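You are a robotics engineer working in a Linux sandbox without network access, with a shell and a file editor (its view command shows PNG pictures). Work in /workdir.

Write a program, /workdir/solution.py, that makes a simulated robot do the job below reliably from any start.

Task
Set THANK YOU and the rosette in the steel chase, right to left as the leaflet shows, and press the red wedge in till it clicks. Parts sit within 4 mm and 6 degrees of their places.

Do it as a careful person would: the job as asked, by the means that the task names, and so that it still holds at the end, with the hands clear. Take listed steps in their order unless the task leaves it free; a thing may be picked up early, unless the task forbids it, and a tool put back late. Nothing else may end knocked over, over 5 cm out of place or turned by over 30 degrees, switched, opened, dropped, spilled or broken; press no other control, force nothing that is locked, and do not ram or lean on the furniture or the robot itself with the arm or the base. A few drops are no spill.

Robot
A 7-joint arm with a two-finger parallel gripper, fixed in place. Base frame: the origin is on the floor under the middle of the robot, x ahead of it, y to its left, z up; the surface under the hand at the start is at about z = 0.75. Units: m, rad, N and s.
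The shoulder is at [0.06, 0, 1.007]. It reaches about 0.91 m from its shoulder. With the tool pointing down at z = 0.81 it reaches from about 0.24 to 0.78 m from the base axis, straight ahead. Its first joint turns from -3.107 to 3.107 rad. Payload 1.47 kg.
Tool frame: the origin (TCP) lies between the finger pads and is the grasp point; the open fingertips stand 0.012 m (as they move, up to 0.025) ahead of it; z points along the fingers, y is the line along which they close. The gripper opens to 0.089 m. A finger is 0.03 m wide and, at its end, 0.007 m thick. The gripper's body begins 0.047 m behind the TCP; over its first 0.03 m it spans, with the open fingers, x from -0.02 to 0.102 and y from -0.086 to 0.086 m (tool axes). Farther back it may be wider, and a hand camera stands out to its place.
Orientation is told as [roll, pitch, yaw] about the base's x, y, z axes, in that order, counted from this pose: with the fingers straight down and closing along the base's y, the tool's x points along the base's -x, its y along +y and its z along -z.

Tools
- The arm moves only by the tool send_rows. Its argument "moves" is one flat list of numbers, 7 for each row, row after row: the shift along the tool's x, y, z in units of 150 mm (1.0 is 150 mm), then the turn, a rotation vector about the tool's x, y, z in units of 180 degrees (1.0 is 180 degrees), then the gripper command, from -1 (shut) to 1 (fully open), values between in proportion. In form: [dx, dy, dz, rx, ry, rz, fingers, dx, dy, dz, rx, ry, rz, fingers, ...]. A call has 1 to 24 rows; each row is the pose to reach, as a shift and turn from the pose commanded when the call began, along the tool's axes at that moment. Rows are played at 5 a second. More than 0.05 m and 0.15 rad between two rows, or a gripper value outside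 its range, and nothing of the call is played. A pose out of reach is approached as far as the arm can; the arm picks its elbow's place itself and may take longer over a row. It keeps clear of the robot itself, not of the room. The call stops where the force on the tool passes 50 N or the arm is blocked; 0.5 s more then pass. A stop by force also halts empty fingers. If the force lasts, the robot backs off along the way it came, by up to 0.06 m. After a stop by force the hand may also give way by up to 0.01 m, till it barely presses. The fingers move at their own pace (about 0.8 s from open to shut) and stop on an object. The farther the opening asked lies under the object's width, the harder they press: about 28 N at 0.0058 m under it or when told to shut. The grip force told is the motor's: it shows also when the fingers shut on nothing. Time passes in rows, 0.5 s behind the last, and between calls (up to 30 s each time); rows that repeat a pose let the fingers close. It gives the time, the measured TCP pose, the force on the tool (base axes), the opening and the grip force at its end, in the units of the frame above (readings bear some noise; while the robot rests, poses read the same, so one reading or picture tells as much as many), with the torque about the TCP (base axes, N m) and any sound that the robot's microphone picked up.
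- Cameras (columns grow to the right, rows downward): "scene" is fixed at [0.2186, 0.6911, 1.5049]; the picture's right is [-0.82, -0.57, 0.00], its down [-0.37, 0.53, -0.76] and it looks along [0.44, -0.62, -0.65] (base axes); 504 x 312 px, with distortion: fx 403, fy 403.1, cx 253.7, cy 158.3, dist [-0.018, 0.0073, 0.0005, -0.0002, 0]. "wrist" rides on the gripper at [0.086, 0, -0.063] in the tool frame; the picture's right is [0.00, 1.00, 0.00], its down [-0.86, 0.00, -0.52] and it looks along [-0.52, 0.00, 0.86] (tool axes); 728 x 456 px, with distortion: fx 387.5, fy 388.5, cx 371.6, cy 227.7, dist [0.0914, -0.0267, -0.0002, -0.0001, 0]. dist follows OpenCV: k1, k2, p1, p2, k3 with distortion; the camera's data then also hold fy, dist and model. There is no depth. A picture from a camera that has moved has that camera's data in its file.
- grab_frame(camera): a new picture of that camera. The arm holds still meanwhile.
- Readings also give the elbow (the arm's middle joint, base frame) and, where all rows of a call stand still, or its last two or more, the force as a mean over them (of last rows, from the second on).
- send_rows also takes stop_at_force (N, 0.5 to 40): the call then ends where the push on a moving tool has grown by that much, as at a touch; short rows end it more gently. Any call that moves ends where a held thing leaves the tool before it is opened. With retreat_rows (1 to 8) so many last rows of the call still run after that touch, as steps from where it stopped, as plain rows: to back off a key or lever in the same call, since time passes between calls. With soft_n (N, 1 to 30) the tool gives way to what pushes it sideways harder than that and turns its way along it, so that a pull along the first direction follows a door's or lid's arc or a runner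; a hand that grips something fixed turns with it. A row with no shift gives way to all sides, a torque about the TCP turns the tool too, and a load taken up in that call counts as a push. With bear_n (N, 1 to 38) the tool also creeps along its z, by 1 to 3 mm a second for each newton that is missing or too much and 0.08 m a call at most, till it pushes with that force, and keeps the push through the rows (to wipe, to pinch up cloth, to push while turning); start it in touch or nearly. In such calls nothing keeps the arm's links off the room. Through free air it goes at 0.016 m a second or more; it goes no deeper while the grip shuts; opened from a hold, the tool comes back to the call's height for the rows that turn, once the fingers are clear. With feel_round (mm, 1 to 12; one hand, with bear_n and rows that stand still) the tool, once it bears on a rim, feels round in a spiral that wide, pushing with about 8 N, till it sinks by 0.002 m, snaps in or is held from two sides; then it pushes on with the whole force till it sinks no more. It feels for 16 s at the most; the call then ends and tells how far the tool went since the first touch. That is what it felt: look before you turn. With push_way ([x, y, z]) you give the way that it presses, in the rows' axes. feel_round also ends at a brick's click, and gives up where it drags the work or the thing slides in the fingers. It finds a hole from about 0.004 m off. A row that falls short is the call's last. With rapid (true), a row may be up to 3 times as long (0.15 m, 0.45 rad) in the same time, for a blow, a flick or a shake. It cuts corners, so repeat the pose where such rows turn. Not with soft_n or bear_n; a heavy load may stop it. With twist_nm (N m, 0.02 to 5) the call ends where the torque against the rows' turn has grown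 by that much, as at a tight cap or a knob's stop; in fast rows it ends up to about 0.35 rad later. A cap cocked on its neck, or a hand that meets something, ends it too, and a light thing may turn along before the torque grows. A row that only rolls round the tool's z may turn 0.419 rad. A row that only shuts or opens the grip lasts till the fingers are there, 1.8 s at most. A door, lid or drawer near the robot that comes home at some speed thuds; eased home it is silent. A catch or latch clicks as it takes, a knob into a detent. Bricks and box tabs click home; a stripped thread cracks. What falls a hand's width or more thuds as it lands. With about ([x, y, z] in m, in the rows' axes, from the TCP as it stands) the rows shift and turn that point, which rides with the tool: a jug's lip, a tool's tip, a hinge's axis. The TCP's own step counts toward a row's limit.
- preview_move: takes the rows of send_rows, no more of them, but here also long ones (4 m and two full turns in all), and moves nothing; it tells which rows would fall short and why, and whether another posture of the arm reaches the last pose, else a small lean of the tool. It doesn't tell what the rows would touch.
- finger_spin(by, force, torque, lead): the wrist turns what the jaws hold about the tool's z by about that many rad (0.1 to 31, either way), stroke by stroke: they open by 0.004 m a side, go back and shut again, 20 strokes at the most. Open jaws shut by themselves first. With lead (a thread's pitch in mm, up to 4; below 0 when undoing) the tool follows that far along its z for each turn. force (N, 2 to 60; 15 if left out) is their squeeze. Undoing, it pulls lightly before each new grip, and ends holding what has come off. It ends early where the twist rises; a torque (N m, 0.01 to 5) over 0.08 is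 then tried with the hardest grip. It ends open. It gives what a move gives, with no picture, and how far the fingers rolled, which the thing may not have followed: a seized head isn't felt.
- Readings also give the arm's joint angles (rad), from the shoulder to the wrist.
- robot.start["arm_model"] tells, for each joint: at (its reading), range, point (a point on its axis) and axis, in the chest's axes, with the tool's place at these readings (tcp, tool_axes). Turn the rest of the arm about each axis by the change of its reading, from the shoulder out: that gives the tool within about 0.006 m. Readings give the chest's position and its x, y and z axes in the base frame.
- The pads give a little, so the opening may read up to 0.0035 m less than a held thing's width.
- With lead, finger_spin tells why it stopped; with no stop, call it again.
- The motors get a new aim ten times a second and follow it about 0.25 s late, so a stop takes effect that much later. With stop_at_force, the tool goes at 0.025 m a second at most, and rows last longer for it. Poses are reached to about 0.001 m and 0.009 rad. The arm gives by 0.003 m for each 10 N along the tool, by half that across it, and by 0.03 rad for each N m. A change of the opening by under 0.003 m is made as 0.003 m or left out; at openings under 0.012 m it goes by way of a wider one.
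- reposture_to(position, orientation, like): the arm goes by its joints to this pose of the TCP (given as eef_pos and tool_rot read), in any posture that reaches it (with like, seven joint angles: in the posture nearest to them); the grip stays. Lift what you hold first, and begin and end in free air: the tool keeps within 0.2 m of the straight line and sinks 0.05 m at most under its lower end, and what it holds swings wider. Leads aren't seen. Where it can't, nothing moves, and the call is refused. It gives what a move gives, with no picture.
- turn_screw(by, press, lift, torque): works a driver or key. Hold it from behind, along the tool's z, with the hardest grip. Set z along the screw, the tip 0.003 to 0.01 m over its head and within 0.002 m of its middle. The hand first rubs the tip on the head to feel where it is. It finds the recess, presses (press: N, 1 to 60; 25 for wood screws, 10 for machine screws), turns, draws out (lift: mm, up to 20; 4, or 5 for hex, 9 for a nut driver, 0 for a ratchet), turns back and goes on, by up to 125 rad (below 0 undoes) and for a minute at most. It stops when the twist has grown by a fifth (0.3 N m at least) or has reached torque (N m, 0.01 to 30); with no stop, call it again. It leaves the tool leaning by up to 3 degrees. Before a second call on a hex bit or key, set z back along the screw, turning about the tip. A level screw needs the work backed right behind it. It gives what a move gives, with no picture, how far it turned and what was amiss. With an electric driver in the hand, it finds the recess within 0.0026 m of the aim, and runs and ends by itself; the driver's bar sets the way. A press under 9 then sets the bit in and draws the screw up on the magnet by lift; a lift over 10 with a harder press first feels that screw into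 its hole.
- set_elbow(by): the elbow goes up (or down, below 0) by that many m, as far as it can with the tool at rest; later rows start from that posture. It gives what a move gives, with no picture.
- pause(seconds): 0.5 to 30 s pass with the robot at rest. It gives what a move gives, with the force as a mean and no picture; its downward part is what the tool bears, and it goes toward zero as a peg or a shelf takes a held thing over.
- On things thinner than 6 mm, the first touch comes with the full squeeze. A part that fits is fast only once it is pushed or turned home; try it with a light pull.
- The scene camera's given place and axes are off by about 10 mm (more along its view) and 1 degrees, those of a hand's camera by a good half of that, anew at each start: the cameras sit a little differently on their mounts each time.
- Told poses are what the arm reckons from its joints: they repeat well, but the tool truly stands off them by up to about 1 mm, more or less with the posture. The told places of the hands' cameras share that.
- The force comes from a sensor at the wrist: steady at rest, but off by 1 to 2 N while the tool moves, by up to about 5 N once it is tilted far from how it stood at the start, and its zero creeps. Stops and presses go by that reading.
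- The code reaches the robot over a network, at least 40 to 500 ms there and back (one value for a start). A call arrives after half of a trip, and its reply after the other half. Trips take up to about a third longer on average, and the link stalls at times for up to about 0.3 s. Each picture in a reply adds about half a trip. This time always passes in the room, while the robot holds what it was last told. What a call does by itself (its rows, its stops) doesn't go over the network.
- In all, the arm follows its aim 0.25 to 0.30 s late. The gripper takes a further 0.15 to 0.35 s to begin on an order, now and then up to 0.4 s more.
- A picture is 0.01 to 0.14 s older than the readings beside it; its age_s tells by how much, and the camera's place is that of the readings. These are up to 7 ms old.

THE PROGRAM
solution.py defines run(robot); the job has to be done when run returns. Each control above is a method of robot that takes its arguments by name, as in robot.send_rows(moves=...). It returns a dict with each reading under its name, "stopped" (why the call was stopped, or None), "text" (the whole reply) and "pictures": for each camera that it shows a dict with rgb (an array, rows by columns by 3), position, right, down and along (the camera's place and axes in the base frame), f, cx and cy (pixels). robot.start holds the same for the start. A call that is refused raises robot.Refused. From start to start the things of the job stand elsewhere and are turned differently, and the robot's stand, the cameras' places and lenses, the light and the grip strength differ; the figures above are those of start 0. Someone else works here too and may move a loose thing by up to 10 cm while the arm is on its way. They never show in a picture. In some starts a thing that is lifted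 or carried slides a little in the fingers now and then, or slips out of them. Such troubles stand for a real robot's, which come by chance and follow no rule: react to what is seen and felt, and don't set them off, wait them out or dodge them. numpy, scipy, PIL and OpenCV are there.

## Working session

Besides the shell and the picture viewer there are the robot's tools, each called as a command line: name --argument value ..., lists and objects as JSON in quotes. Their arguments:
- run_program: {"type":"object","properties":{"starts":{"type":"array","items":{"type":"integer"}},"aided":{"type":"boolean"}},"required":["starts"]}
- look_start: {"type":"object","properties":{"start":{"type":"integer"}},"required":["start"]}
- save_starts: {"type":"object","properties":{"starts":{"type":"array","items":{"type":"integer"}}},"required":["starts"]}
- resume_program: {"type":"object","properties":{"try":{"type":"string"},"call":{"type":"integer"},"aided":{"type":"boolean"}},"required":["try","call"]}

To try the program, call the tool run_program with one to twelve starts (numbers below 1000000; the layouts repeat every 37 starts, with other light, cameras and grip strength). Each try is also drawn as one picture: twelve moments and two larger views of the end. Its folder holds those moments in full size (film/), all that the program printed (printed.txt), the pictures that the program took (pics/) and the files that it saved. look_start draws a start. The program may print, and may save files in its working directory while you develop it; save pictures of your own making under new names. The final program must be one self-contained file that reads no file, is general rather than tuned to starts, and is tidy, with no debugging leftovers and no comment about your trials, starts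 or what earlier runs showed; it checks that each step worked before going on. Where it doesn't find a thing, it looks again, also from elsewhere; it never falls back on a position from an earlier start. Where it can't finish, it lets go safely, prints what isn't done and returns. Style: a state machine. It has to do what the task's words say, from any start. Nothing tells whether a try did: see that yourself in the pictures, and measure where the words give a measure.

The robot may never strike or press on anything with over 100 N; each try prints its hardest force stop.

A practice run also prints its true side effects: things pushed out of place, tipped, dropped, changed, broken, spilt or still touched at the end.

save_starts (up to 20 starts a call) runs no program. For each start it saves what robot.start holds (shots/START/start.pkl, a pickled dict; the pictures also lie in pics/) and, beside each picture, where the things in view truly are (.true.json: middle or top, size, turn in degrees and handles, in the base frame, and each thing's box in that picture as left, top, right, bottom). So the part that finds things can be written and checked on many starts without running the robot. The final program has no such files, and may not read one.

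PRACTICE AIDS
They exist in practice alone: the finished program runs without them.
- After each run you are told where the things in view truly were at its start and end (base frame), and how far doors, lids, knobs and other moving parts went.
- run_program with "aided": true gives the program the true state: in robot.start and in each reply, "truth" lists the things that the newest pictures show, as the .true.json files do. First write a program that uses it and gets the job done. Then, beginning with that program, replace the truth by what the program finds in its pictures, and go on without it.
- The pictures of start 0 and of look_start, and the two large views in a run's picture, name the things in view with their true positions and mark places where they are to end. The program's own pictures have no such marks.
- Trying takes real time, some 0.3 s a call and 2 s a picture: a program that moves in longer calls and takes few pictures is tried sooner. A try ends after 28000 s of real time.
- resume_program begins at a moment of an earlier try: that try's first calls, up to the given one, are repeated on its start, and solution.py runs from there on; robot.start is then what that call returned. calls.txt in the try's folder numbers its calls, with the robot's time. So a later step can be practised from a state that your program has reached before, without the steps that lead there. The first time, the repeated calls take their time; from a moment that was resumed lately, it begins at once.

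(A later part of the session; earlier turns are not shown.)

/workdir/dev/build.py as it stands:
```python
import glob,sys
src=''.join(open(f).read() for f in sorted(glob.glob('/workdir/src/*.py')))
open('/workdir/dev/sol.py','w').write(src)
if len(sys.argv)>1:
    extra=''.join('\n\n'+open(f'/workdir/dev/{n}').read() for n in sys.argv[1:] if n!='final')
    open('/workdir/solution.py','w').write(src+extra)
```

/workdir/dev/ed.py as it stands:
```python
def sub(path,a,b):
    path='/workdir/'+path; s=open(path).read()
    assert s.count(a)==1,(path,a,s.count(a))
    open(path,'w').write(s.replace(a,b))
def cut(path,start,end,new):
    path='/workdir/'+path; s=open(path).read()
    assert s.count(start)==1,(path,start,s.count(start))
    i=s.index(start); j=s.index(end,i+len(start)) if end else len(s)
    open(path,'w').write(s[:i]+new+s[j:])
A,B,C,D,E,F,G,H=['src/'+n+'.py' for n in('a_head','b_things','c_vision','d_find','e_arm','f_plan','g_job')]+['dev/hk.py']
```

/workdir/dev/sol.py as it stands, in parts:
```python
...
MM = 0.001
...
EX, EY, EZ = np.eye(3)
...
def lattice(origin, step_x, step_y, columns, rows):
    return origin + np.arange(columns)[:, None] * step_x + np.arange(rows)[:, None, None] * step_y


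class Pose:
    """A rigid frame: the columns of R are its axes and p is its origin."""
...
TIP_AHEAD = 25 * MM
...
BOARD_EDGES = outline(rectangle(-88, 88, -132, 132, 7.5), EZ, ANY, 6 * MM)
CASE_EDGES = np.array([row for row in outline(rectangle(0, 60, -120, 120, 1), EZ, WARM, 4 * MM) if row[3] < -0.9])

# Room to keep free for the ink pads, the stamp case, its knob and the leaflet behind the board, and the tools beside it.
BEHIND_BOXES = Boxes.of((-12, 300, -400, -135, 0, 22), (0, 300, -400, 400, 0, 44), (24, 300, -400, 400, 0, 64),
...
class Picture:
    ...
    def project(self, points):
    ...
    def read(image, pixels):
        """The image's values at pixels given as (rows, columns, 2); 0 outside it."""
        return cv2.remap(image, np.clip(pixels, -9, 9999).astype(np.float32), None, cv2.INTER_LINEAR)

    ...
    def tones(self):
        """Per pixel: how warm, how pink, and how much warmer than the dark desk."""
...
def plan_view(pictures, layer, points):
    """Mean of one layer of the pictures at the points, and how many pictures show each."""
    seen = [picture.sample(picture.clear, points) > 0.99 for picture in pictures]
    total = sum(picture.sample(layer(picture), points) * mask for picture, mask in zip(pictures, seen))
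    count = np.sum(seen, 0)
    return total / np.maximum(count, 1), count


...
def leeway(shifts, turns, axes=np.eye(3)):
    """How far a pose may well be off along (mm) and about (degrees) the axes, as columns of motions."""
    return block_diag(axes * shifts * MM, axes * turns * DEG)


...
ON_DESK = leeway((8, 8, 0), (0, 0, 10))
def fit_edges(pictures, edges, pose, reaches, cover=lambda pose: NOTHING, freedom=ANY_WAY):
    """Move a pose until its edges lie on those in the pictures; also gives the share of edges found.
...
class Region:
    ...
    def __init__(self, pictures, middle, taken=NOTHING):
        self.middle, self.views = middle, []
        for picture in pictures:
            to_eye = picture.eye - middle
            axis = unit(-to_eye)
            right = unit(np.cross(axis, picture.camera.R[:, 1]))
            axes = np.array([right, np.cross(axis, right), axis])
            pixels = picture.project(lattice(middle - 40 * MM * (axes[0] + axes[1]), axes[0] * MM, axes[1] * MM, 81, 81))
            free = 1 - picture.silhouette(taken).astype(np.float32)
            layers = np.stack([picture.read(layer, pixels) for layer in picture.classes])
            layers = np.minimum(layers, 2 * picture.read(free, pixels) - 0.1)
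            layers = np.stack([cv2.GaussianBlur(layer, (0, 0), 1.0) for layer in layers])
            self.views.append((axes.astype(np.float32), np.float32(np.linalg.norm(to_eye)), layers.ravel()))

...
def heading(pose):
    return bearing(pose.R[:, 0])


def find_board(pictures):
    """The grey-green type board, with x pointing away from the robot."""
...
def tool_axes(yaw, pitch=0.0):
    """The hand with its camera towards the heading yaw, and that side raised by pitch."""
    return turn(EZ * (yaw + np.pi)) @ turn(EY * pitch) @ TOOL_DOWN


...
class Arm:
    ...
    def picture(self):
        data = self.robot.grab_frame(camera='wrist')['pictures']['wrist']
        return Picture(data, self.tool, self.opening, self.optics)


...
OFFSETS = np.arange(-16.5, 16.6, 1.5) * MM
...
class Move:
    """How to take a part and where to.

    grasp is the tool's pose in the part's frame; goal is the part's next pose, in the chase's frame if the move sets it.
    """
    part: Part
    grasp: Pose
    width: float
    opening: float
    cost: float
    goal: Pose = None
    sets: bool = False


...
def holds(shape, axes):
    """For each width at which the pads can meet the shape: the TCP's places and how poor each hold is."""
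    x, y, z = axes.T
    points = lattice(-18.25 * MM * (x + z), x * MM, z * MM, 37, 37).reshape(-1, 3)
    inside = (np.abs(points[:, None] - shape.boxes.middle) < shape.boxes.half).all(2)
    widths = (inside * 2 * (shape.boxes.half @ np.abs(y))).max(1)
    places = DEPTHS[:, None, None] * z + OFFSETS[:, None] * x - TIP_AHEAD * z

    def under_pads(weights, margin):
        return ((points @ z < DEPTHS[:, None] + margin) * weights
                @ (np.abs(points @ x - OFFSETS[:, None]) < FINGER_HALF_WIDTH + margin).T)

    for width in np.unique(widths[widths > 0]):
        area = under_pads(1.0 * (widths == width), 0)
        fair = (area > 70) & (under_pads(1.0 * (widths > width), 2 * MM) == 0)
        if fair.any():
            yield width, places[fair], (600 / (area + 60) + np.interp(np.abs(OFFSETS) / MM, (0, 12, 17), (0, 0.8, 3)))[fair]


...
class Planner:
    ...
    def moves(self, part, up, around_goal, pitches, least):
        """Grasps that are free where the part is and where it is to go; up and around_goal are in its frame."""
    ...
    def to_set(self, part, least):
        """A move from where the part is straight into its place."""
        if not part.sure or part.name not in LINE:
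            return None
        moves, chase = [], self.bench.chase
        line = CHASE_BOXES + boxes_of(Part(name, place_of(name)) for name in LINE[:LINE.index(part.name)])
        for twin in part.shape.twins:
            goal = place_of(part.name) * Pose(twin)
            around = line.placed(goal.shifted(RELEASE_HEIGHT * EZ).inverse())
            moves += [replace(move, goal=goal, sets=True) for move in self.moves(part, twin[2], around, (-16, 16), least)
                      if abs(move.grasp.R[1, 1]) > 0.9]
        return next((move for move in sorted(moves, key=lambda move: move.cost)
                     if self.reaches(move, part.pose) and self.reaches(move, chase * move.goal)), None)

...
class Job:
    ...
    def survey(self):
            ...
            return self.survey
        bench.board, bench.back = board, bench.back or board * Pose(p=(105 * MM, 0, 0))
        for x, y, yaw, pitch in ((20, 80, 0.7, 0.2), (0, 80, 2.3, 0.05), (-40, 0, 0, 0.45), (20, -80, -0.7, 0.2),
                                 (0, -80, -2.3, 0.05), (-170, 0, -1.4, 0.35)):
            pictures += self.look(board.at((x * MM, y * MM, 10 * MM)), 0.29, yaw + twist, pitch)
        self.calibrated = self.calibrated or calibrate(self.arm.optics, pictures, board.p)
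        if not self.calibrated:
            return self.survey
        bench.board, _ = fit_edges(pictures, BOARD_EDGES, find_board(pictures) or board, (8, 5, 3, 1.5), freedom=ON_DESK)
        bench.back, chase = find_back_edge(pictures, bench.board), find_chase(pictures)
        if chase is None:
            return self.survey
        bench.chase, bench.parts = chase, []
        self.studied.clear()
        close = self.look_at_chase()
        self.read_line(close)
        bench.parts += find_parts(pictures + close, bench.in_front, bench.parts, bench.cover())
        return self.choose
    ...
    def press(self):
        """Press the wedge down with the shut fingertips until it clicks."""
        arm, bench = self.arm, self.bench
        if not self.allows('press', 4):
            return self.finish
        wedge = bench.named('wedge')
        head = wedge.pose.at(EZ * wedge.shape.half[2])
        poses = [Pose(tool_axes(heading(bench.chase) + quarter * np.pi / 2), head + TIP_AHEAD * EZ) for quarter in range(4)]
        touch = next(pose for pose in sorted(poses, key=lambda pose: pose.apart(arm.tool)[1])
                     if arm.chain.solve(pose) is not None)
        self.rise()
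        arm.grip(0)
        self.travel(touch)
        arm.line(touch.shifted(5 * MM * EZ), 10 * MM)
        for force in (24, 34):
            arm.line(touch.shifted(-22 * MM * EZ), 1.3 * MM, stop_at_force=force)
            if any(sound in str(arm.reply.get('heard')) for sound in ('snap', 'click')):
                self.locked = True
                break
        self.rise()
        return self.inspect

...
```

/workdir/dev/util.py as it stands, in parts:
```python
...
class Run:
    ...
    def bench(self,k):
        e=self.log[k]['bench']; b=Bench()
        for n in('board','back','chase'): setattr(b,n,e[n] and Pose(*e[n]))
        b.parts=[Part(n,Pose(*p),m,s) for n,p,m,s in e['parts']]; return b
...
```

```bash
cd /workdir; cat src/d_find.py
```

```text
# ---------------------------------------------------------------- finding things

PLAN_CORNER = np.array([0.26, -0.44])
PLAN_SIZE = np.array([0.64, 0.96])


def plan_lattice(height, step):
    """Points over the whole work area; columns run along x and rows along y."""
    columns, rows = (PLAN_SIZE / step).round().astype(int)
    return lattice(np.r_[PLAN_CORNER, height], step * EX, step * EY, columns, rows)


def level_pose(place, angle):
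    return Pose(turn(EZ * angle), place)


def heading(pose):
    return bearing(pose.R[:, 0])


def find_board(pictures):
    """The grey-green type board, with x pointing away from the robot."""
    points = plan_lattice(DESK + BOARD_TOP, 2 * MM)
    green, _ = plan_view(pictures, lambda picture: np.clip(-picture.tones[1], 0, 0.07) * (picture.tones[0] < 0.04), points)
    green, fits = cv2.GaussianBlur(green, (0, 0), 1.2), []
    for least in (0.012, 0.017, 0.023, 0.03, 0.04):
        mask = cv2.morphologyEx((green > least).astype(np.uint8), cv2.MORPH_OPEN, np.ones((3, 3)))
        _, labels, stats, _ = cv2.connectedComponentsWithStats(cv2.morphologyEx(mask, cv2.MORPH_CLOSE, np.ones((5, 5))))
        for label in np.flatnonzero(stats[1:, cv2.CC_STAT_AREA] > 4000) + 1:
            (x, y), size, angle = cv2.minAreaRect((points[labels == label][:, :2] / MM).astype(np.float32))
            if size[0] > size[1]:
                size, angle = size[::-1], angle + 90
            fits.append((np.hypot(size[0] - 176, size[1] - 264),
                         level_pose((x * MM, y * MM, DESK), ((angle + 90) % 180 - 90) * DEG)))
    misfit, pose = min(fits, key=lambda fit: fit[0], default=(np.inf, None))
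    return pose if misfit < 45 else None


def find_back_edge(pictures, board):
    """Where the stamp case behind the board begins: a frame on its front line, with x pointing into it."""
    points = board.at(lattice(np.array([94, -120, 1]) * MM, EX * MM, EY * 2 * MM, 70, 120))
    light, _ = plan_view(pictures, lambda picture: ramp(picture.tones[2], 1.1, 1.6), points)
    best = (0.12, 103 * MM, 0.0)
    for slope in np.arange(-8, 8.1, 0.5) * DEG:
        shear = np.array([[1, 2 * slope, -120 * slope], [0, 1, 0]])
        strips = cv2.warpAffine(light.astype(np.float32), shear, (70, 120), flags=cv2.WARP_INVERSE_MAP + 1,
                                borderMode=cv2.BORDER_REPLICATE)
        profile = np.median(strips, 0)
        rise = (profile[4:] - profile[:-4]) * (np.maximum.accumulate(profile)[:-4] < 0.3)
        best = max(best, (rise.max(), (96 + rise.argmax()) * MM, slope))
    rough = board * level_pose((best[1], 0, 0), -best[2])
    pose, support = fit_edges(pictures, CASE_EDGES, rough, (5, 4, 2, 1.5), freedom=leeway((10, 0, 0), (0, 0, 5), rough.R))
    return pose if support > 0.5 else rough * Pose(p=-4 * MM * EX)


def chase_pattern(angle, step):
    """What the chase looks like from above: grey rails, red marks and bare desk round it."""
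    local = level_pose((0, 0, 0), angle).local(lattice(-140 * MM * (EX + EY), step * EX, step * EY, 141, 141))
    x, y = local[..., 0] / MM, np.abs(local[..., 1]) / MM
    inside = (np.abs(x) < 123) & (y < 30)
    pattern = 1.0 * (inside & ((y > 13) | (np.abs(x) > 112)))
    pattern[(np.abs(x + 100.5) < 9) & (np.abs(y - 21) < 6)] = 3
    border = (np.abs(x) < 133) & (y < 42) & ~inside
    pattern[border] = -pattern.sum() / border.sum()
    return (pattern / pattern[inside].sum()).astype(np.float32)


def fit_chase(pictures, pose, cover, reaches, freedom=ON_DESK):
    """The chase's pose, and the lesser of the shares found of its rails' edges and of its marks."""
    pose, support = fit_edges(pictures, CHASE_EDGES, pose, reaches, lambda _: cover, freedom)
    marks = CHASE_EDGES[CHASE_EDGES[:, 12:].any(1)]
    found = [edge_offsets(picture, marks, pose, 2 * MM, cover) for picture in pictures]
    offset, contrast = (np.concatenate([each[k] for each in found]) for k in (1, 2))
    if len(offset) > 15:
        support = min(support, np.mean((np.abs(offset) < 1.5 * MM) & (contrast > 4)))
    return pose, support


def find_chase(pictures):
    step = 2 * MM
    points = plan_lattice(DESK + CHASE_TOP, step)
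    look, _ = plan_view(pictures, lambda picture: 1 - 2 * ramp(picture.tones[0], 0.01, 0.06)
                        + 3 * ramp(picture.tones[1], 0.08, 0.16), points)
    look = np.pad(look.astype(np.float32), 70)
    guesses = []
    for angle in np.arange(0, 360, 4) * DEG:
        _, best, _, (column, row) = cv2.minMaxLoc(cv2.matchTemplate(look, chase_pattern(angle, step), cv2.TM_CCORR))
        guesses.append((best, angle, points[row, column] - CHASE_TOP * EZ))
    fits = [fit_chase(pictures, level_pose(place, angle), NOTHING, (6, 5, 3, 2, 1.5))
            for _, angle, place in sorted(guesses, key=lambda guess: -guess[0])[:4]]
    pose, support = max(fits, key=lambda fit: fit[1])
    return pose if support > 0.3 else None


def solid_places(pictures, evidence, allowed):
    """Places that look like the inside of a part from every side, the likeliest first."""
    blurred = {picture: cv2.GaussianBlur(evidence(picture), (0, 0), 1.5) for picture in pictures}
    layers = []
    for height in np.array([7, 12, 17, 22, 30]) * MM:
        points = plan_lattice(DESK + height, 2 * MM)
        mean, count = plan_view(pictures, blurred.get, points)
        layers.append(cv2.blur(np.where((count >= 2) & allowed(points), mean, -1).astype(np.float32), (6, 6)))
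    best, level = np.max(layers, 0), np.argmax(layers, 0)
    places = []
    while best.max() > 0.05 and len(places) < 32:
        row, column = np.unravel_index(best.argmax(), best.shape)
        places.append(np.r_[points[row, column, :2] - MM, DESK + (7, 12, 17, 22, 30)[level[row, column]] * MM])
        cv2.circle(best, (int(column), int(row)), 8, -1, -1)
    return places


def boxes_of(parts):
    return sum((part.boxes for part in parts), NOTHING)


def rate_letter(pictures, name, pose, cover):
    """Fit a named letter block, and rate it by its edges and its face."""
    shape = shape_of(name)
    pose, support = fit_part(pictures, shape, pose, cover)
    match, seen = glyph_match(pictures, shape, pose, cover)
    match += 0.1 * (name == 'rosette')
    return Part(name, pose, match + 0.3 * support) if match > 0.7 and seen > 0.3 else Part(name, pose, 0.0, False)


def read_block(pictures, region, names, cover):
    """The letter block here, if its face can be read."""
    readings = []
    for rough in region.search(shape_of('block')):
        pose, _ = fit_part(pictures, shape_of('block'), rough, cover, (3, 2.5))
        for match, name, guess in glyph_guesses(pictures, pose, names, cover)[:3]:
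            if match > 0.4:
                readings.append(rate_letter(pictures, name, guess, cover))
        if any(reading.merit > 1.05 for reading in readings):
            break
    best = max(readings, key=lambda reading: reading.merit, default=None)
    return best if best and best.sure else None


def explained(region, shape, pose):
    """Share of a shape's silhouette that has its colours, from -1 to 1."""
    return region.rate(shape, pose.R[None], pose.p[None])[0] / (shape.skin[:, 6].sum() / 4)


def levelled(pose):
    """The nearest pose that has one side straight up."""
    axis = np.abs(pose.R[2]).argmax()
    up = pose.R[:, axis] * np.sign(pose.R[2, axis])
    return Pose(turn(unit(np.cross(up, EZ)) * np.arccos(min(up[2], 1))) @ pose.R, pose.p)


def fit_plain(pictures, region, name, cover):
    """The best fit of the blank or the wedge here; one that lies flat is favoured."""
    shape = shape_of(name)
    fits = []
    for rough in region.search(shape):
        free, support = fit_part(pictures, shape, rough, cover)
        level, level_support = fit_part(pictures, shape, levelled(free), cover, freedom=LEVEL)
        fits += [Part(name, pose, merit + 0.3 * explained(region, shape, pose))
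                 for pose, merit in ((free, support), (level, level_support + 0.03))]
    return max(fits, key=lambda fit: fit.merit)


def rim_evidence(pictures, shape, pose, cover):
    """How well a thin band of rubber round the face, and no bare wood on it, shows in the pictures."""
    x, y = shape.half[:2]
    normals = np.repeat([EX, -EX, EY, -EY, EZ], 5, 0)
    along = np.tile(np.linspace(-0.7, 0.7, 5), 5)[:, None]
    rim = normals * (x, y, 0) + np.abs(normals[:, [1, 0, 2]]) * (x, y, 0) * along + 11.2 * MM * EZ
    rim[20:] += along[20:] * (x, y, 0)
    total = 0.0
    for picture in pictures:
        slant = np.maximum(normals @ unit(pose.local(picture.eye)), 0)
        slant *= picture.shows(pose.at(rim)) & ~cover.hide(pose.at(rim + normals * MM), picture.eye)
        pink = [picture.sample(picture.tones[1], pose.at(rim - depth * MM * EZ)[None])[0] for depth in (0, 4)]
        band = np.r_[(pink[0] - pink[1])[:20], pink[0][20:] - 0.025]
        total += slant @ np.clip(band, -0.06, 0.06) / 0.06 / 5
    return total / len(pictures)


def fit_unread(pictures, region, names, cover):
    """The best fit here of one of the named letter blocks, going by its outline and rubber rim alone."""
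    fits = []
    for rough in region.search(shape_of('block'))[:2]:
        turned = [rough * Pose(quarter) for quarter in QUARTER_TURNS]
        turned.sort(key=lambda pose: -rim_evidence(pictures, shape_of('block'), pose, cover))
        for name, pose in itertools.product(names, turned[:8]):
            shape = shape_of(name)
            plain = shape.edges[shape.edges[:, 12] == WARM[0]]
            pose, support = fit_edges(pictures, plain, pose, (3, 2, 1.5, 1.2), lambda _: cover)
            merit = support + 0.3 * explained(region, shape, pose) + 0.3 * rim_evidence(pictures, shape, pose, cover)
            fits.append(Part(name, pose, merit, False))
    return max(fits, key=lambda fit: fit.merit)


def find_parts(pictures, allowed, known, fixed):
    """All parts in the pictures apart from the known ones; fixed are other things that hide them."""
    parts = list(known)

    def wanted(names):
        return [name for name in names if all(part.name != name or not part.sure for part in parts)]

    def studies(places):
        for place in places:
            seeing = [picture for picture in pictures if picture.shows(place)[0]]
            if len(seeing) >= 2 and all(np.linalg.norm((part.pose.p - place)[:2]) > 13 * MM for part in parts):
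                near = boxes_of(part for part in parts if np.linalg.norm(part.pose.p - place) < 90 * MM)
                yield seeing, Region(seeing, place, near), near + fixed

    def fits_in(part):
        return (wanted([part.name]) and part.boxes.lowest() > DESK - 4 * MM and allowed(part.pose.p)
                and part.boxes.gap(boxes_of(parts)) > -4 * MM)

    def take_best(fits, least):
        best = max(filter(fits_in, fits), key=lambda fit: fit.merit, default=None)
        if best and best.merit > least:
            parts.append(best)

    places = solid_places(pictures, lambda picture: picture.classes[:2].max(0), allowed)
    readings = []
    for seeing, region, cover in studies(places):
        if wanted(GLYPHS):
            readings += filter(None, [read_block(seeing, region, wanted(GLYPHS), cover)])
            take_best(readings, 1.15)
    for _ in readings:
        take_best(readings, 0.95)
    if wanted(['wedge']):
        red = solid_places(pictures, lambda picture: picture.classes[RED_CLASS], allowed)[:8]
        take_best([fit_plain(seeing, region, 'wedge', cover) for seeing, region, cover in studies(red)], 0.74)
    if wanted(['blank']):
        take_best([fit_plain(seeing, region, 'blank', cover) for seeing, region, cover in studies(places)], 0.55)
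    letters = [name for name in LINE if name in GLYPHS]
    for seeing, region, cover in studies(places):
        if len(wanted(letters)) > sum(not part.sure for part in parts):
            take_best([fit_unread(seeing, region, wanted(letters), cover)], 0.55)
    return parts[len(known):]


def fit_again(pictures, part, cover, freedom, least=0.5):
    """The part where these pictures show it near its last pose, or None."""
    edges = part.shape.edges if part.sure else part.shape.plain_edges
    pose, support = fit_part(pictures, part.shape, part.pose, cover, (4, 3, 2, 1.5, 1.2), edges, freedom)
    if part.sure and part.name in GLYPHS:
        match, seen = glyph_match(pictures, part.shape, pose, cover)
        upturned, _ = glyph_match(pictures, part.shape, pose * level_pose((0, 0, 0), np.pi), cover)
        if seen > 0.6 and (match < 0.65 or (upturned > match and part.name not in TWO_WAY)):
            return None
    return replace(part, pose=pose, merit=support) if support > least else None


def fit_in_line(pictures, part, cover):
    """The part, if the pictures show its top about where it should stand in the chase."""
    seen = fit_again(pictures, part, cover, leeway((2, 2, 1), 3), 0.3)
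    if seen is None:
        return None
    if part.name in GLYPHS:
        return seen if glyph_match(pictures, part.shape, seen.pose, cover)[0] > 0.65 else None
    up = seen.pose.R[2].round()
    top = seen.pose.at(part.shape.half * (lattice(-0.4 * (EX + EY), 0.2 * EX, 0.2 * EY, 5, 5) + up))
    colour, _ = plan_view(pictures, lambda picture: picture.classes[int(part.shape.skin[0, 7])], top)
    return seen if colour.mean() > 0.5 else None


def fit_held(picture, part):
    """The part in the fingers, where it can slide and pivot; None if it does not show there."""
    axes, shape, fits = picture.tool.R, part.shape, []
    for pivot, drop in itertools.product((0, -12, 12, -25, 25), (0, 4, -4, 8)):
        guess = Pose(turn(axes[:, 1] * pivot * DEG) @ part.pose.R, part.pose.p - drop * MM * EZ)
        pose, merit = fit_part([picture], shape, guess, NOTHING, (3, 2, 1.5, 1.2), shape.held_edges,
                               leeway((0.6, 1.5, 2), (0, 4, 0), axes))
        distance, angle = pose.apart(part.pose)
        if distance < 1.8 * MM and angle < 3 * DEG:
            merit += 0.15
        fits.append(Part(part.name, pose, merit - 0.01 * distance / MM - 0.003 * angle / DEG))
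        if fits[0].merit > 0.8:
            break
    best = max(fits, key=lambda fit: fit.merit)
    return best if best.merit > 0.5 else None
```

```bash
cd /workdir; tail -qn1 runs/022_*/log.txt | cut -c1-300; grep -nE "^[0-9]+s (survey|study|park|put_aside|recover|seek)|INJ|EXC|STOP.*left" runs/022_start41/log.txt runs/022_start51/log.txt | cut -c1-150; awk 'length>120{print FILENAME": "FNR": "length}' src/*.py; python3 -m pyflakes dev/sol.py 2>&1 | head
```

```text
t=1213 pics=153 cpu=152 survey=3 elbow=5 pick=22 study=13 align=15 insert=17 check_set=11 inj=4 slid=8 put_aside=3 exc=7 recover=7 seek_chase=1 park=5 press=1 heard snap=1 ALL SET
t=1092 pics=107 cpu=150 survey=1 elbow=1 pick=19 align=15 insert=12 check_set=11 inj=4 seek_chase=1 slid=4 study=7 put_aside=2 exc=3 recover=3 park=5 press=1 heard snap=1 ALL SET
t=848 pics=105 cpu=90 survey=1 pick=18 align=16 insert=12 check_set=11 inj=4 slid=3 put_aside=3 exc=4 recover=4 study=7 park=3 elbow=1 seek_chase=1 press=1 heard snap=1 ALL SET
t=1272 pics=131 cpu=165 survey=1 pick=25 align=16 insert=12 check_set=11 slid=5 inj=4 put_aside=4 exc=5 recover=5 study=10 park=10 elbow=5 seek_chase=1 press=1 heard snap=1 ALL SET
t=521 pics=72 cpu=179 survey=7 study=6 pick=6 exc=6 recover=6 elbow=1 OFF: T 94.2 -131.1 -0.6 y75 t23; H -13.1 -236.3 4.4 y-167 t0; A 108.9 -212.9 4.4 y-167 t0; N -73.1 -259.7 4.4 y13 t0; K -2.2 -248.0 4.4 y-167 t0; blank -46.2 -209.6 4.3 y72 t0; Y 157.0 -103.8 4.4 y-167 t0; O -51.3 -263.4 -3.6 y-73
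t=1061 pics=123 cpu=110 survey=2 pick=19 align=16 insert=12 check_set=11 slid=4 inj=4 put_aside=4 exc=4 recover=4 study=8 park=4 elbow=2 seek_chase=1 press=1 heard snap=1 ALL SET
t=793 pics=93 cpu=65 survey=1 elbow=5 pick=16 align=15 insert=13 check_set=11 inj=4 seek_chase=1 slid=5 put_aside=3 exc=3 recover=3 study=5 park=2 press=1 heard snap=1 ALL SET
t=938 pics=113 cpu=92 survey=2 elbow=3 pick=19 align=15 insert=12 check_set=11 inj=4 slid=3 put_aside=3 exc=3 recover=3 study=8 park=5 seek_chase=1 press=1 heard snap=1 ALL SET
runs/022_start41/log.txt:1:0s survey  J3=-1.1
runs/022_start41/log.txt:34:74s study T J3=-0.1
runs/022_start41/log.txt:66:  INJECT drop_line
runs/022_start41/log.txt:70:151s put_aside H J3=0.3
runs/022_start41/log.txt:71:  EXC Snag  [('put_aside', 1793)]
runs/022_start41/log.txt:72:151s recover H J3=0.3
runs/022_start41/log.txt:74:155s study H J3=0.3
runs/022_start41/log.txt:138:  INJECT chase
runs/022_start41/log.txt:144:262s seek_chase A J3=-0.4
runs/022_start41/log.txt:176:  INJECT drop
runs/022_start41/log.txt:180:328s put_aside N J3=0.4
runs/022_start41/log.txt:181:  EXC Snag  [('put_aside', 1793)]
runs/022_start41/log.txt:182:328s recover N J3=0.4
runs/022_start41/log.txt:184:332s study N J3=0.4
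runs/022_start41/log.txt:203:375s park N J3=0.4
runs/022_start41/log.txt:211:399s park N J3=0.2
runs/022_start41/log.txt:252:471s study blank J3=0.3
runs/022_start41/log.txt:277:526s study Y J3=0.3
runs/022_start41/log.txt:285:  EXC Snag  [('pick', 1651), ('travel', 1485)]
runs/022_start41/log.txt:286:540s recover Y J3=-0.4
runs/022_start41/log.txt:287:540s survey Y J3=-0.4
runs/022_start41/log.txt:316:585s study Y J3=0.6
runs/022_start41/log.txt:324:  EXC Snag  [('pick', 1651), ('travel', 1485)]
runs/022_start41/log.txt:325:616s recover Y J3=1.0
runs/022_start41/log.txt:326:616s survey Y J3=1.0
runs/022_start41/log.txt:354:663s study Y J3=0.7
runs/022_start41/log.txt:390:  INJECT drop_low
runs/022_start41/log.txt:394:753s put_aside O J3=0.5
runs/022_start41/log.txt:395:  EXC Snag  [('put_aside', 1793)]
runs/022_start41/log.txt:396:753s recover O J3=0.5
runs/022_start41/log.txt:398:756s study O J3=0.5
runs/022_start41/log.txt:421:795s park O J3=0.6
runs/022_start41/log.txt:422:    STOP row 14: the held thing left the tool heard None at 382.2 185.1 851.8 F -0.5 -0.3 0.0 w 0.0
runs/022_start41/log.txt:423:  EXC Snag  [('park', 1680), ('travel', 1490)]
runs/022_start41/log.txt:424:800s recover O J3=0.4
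runs/022_start41/log.txt:426:803s study O J3=0.4
runs/022_start41/log.txt:449:861s study O J3=0.3
runs/022_start41/log.txt:460:888s park O J3=0.4
runs/022_start41/log.txt:461:    STOP row 13: the held thing left the tool heard None at 335.1 308.8 833.0 F -1.2 -0.1 -1.3 w 0.0
runs/022_start41/log.txt:462:  EXC Snag  [('park', 1680), ('travel', 1490)]
runs/022_start41/log.txt:463:897s recover O J3=0.3
runs/022_start41/log.txt:465:899s study O J3=0.3
runs/022_start41/log.txt:487:958s study O J3=0.5
runs/022_start41/log.txt:498:996s park O J3=0.6
runs/022_start41/log.txt:573:1133s study wedge J3=0.4
runs/022_start51/log.txt:1:0s survey  J3=-0.0
runs/022_start51/log.txt:117:  INJECT drop_low
runs/022_start51/log.txt:121:247s put_aside K J3=-0.3
runs/022_start51/log.txt:122:  EXC Snag  [('put_aside', 1793)]
runs/022_start51/log.txt:123:247s recover K J3=-0.3
runs/022_start51/log.txt:125:250s study K J3=-0.3
runs/022_start51/log.txt:141:274s study blank J3=0.2
runs/022_start51/log.txt:156:336s park K J3=0.7
runs/022_start51/log.txt:178:390s study blank J3=0.6
runs/022_start51/log.txt:191:  INJECT drop_line
runs/022_start51/log.txt:195:435s put_aside blank J3=-0.4
runs/022_start51/log.txt:196:  EXC Snag  [('put_aside', 1793)]
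runs/022_start51/log.txt:197:435s recover blank J3=-0.4
runs/022_start51/log.txt:199:439s study blank J3=-0.4
runs/022_start51/log.txt:219:490s study blank J3=-0.1
runs/022_start51/log.txt:231:545s park blank J3=-0.2
runs/022_start51/log.txt:239:575s park blank J3=-0.2
runs/022_start51/log.txt:240:    STOP row 10: the held thing left the tool heard None at 381.1 9.1 843.9 F -1.3 1.1 -0.5 w 0.0
runs/022_start51/log.txt:241:  EXC Snag  [('park', 1680), ('travel', 1490)]
runs/022_start51/log.txt:242:579s recover blank J3=-0.1
runs/022_start51/log.txt:244:582s study blank J3=-0.1
runs/022_start51/log.txt:265:638s study blank J3=0.5
runs/022_start51/log.txt:276:668s park blank J3=0.4
runs/022_start51/log.txt:285:    STOP row 16: the held thing left the tool heard None at 487.1 -71.7 840.1 F -1.6 0.0 -0.3 w 0.0
runs/022_start51/log.txt:286:  EXC Snag  [('align', 1718), ('travel', 1490)]
runs/022_start51/log.txt:287:702s recover blank J3=0.2
runs/022_start51/log.txt:289:705s study blank J3=0.2
runs/022_start51/log.txt:311:744s park blank J3=0.3
runs/022_start51/log.txt:320:791s park blank J3=-0.1
runs/022_start51/log.txt:328:823s park blank J3=-0.1
runs/022_start51/log.txt:395:  INJECT drop
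runs/022_start51/log.txt:399:984s put_aside U J3=0.2
runs/022_start51/log.txt:400:  EXC Snag  [('put_aside', 1793)]
runs/022_start51/log.txt:401:984s recover U J3=0.2
runs/022_start51/log.txt:403:988s study U J3=0.2
runs/022_start51/log.txt:427:1023s park U J3=0.7
runs/022_start51/log.txt:454:  INJECT chase
runs/022_start51/log.txt:460:1094s seek_chase rosette J3=1.6
runs/022_start51/log.txt:472:1115s put_aside rosette J3=0.6
runs/022_start51/log.txt:473:1115s park rosette J3=0.6
runs/022_start51/log.txt:525:1174s study wedge J3=0.9
runs/022_start51/log.txt:536:1205s park wedge J3=0.8
src/b_things.py: 208: 121
src/c_vision.py: 268: 121
src/d_find.py: 26: 123
src/d_find.py: 54: 122
src/f_plan.py: 100: 121
src/f_plan.py: 148: 124
src/f_plan.py: 202: 121
src/g_job.py: 130: 121
src/g_job.py: 388: 124
python3.13: No module named pyflakes
```

```bash
cd /workdir/dev; cat > /tmp/e.py <<'E'
from ed import *
sub(B,'''# Room to keep free for the ink pads, the stamp case, its knob and the leaflet behind the board, and the tools beside it.''',
'''# Room to keep free for the ink pads, the stamp case and the leaflet behind the board, and for the tools beside it.''')
sub(C,'''            pixels = picture.project(lattice(middle - 40 * MM * (axes[0] + axes[1]), axes[0] * MM, axes[1] * MM, 81, 81))
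''','''            corner = middle - 40 * MM * (axes[0] + axes[1])
            pixels = picture.project(lattice(corner, axes[0] * MM, axes[1] * MM, 81, 81))
''')
sub(D,'''    green, _ = plan_view(pictures, lambda picture: np.clip(-picture.tones[1], 0, 0.07) * (picture.tones[0] < 0.04), points)
''','''    green, _ = plan_view(pictures, lambda picture: np.clip(-picture.tones[1], 0, 0.07) * (picture.tones[0] < 0.04),
                         points)
''')
sub(D,'''    pose, support = fit_edges(pictures, CASE_EDGES, rough, (5, 4, 2, 1.5), freedom=leeway((10, 0, 0), (0, 0, 5), rough.R))
''','''    freedom = leeway((10, 0, 0), (0, 0, 5), rough.R)
    pose, support = fit_edges(pictures, CASE_EDGES, rough, (5, 4, 2, 1.5), freedom=freedom)
''')
sub(F,'''    grasp is the tool's pose in the part's frame; goal is the part's next pose, in the chase's frame if the move sets it.
''','''    grasp is the tool's pose in the part's frame. goal is the part's next pose: in the chase's frame
    if the move sets it, else in the base frame.
''')
sub(F,'''            yield width, places[fair], (600 / (area + 60) + np.interp(np.abs(OFFSETS) / MM, (0, 12, 17), (0, 0.8, 3)))[fair]
''','''            costs = 600 / (area + 60) + np.interp(np.abs(OFFSETS) / MM, (0, 12, 17), (0, 0.8, 3))
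            yield width, places[fair], costs[fair]
''')
sub(F,'''            moves += [replace(move, goal=goal, sets=True) for move in self.moves(part, twin[2], around, (-16, 16), least)
                      if abs(move.grasp.R[1, 1]) > 0.9]
''','''            moves += [replace(move, goal=goal, sets=True)
                      for move in self.moves(part, twin[2], around, (-16, 16), least) if abs(move.grasp.R[1, 1]) > 0.9]
''')
sub(G,'''        bench.board, _ = fit_edges(pictures, BOARD_EDGES, find_board(pictures) or board, (8, 5, 3, 1.5), freedom=ON_DESK)
''','''        board = find_board(pictures) or board
        bench.board, _ = fit_edges(pictures, BOARD_EDGES, board, (8, 5, 3, 1.5), freedom=ON_DESK)
''')
sub(G,'''        poses = [Pose(tool_axes(heading(bench.chase) + quarter * np.pi / 2), head + TIP_AHEAD * EZ) for quarter in range(4)]
''','''        poses = [Pose(tool_axes(heading(bench.chase) + quarter * np.pi / 2), head + TIP_AHEAD * EZ)
                 for quarter in range(4)]
''')
E
PYTHONPATH=. python3 /tmp/e.py; python3 build.py; awk 'length>120{print FILENAME": "FNR": "length}' ../src/*.py
cat > /tmp/unused.py <<'E'
import ast,re,collections
s=open('/workdir/dev/sol.py').read(); t=ast.parse(s)
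words=collections.Counter(re.findall(r'[A-Za-z_]\w*',re.sub(r'""".*?"""|#.*','',s,flags=re.S*0)))
names=set()
for n in ast.walk(t):
    if isinstance(n,(ast.FunctionDef,ast.ClassDef)): names.add(n.name)
    if isinstance(n,ast.Name) and isinstance(n.ctx,ast.Store): names.add(n.id)
    if isinstance(n,ast.Attribute) and isinstance(n.ctx,ast.Store): names.add(n.attr)
    if isinstance(n,ast.alias): names.add((n.asname or n.name))
    if isinstance(n,ast.arg): names.add(n.arg)
loads=collections.Counter(n.id for n in ast.walk(t) if isinstance(n,ast.Name) and isinstance(n.ctx,ast.Load))+collections.Counter(n.attr for n in ast.walk(t) if isinstance(n,ast.Attribute) and isinstance(n.ctx,ast.Load))
print([n for n in names if not loads[n]])
for fn in ast.walk(t):
    if isinstance(fn,ast.FunctionDef):
        st={n.id for n in ast.walk(fn) if isinstance(n,ast.Name) and isinstance(n.ctx,ast.Store)}|{a.arg for a in fn.args.args}
        ld={n.id for n in ast.walk(fn) if isinstance(n,ast.Name) and isinstance(n.ctx,ast.Load)}
        if st-ld-{'_','self'}: print(fn.name,st-ld-{'_'})
E
python3 /tmp/unused.py
```

```text
['_', '__init__', '__add__', '__getitem__', '__mul__']
```

```bash
cd /workdir/dev; python3 build.py hk.py; wc ../solution.py
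```

```text
 1986 11429 96108 ../solution.py
```

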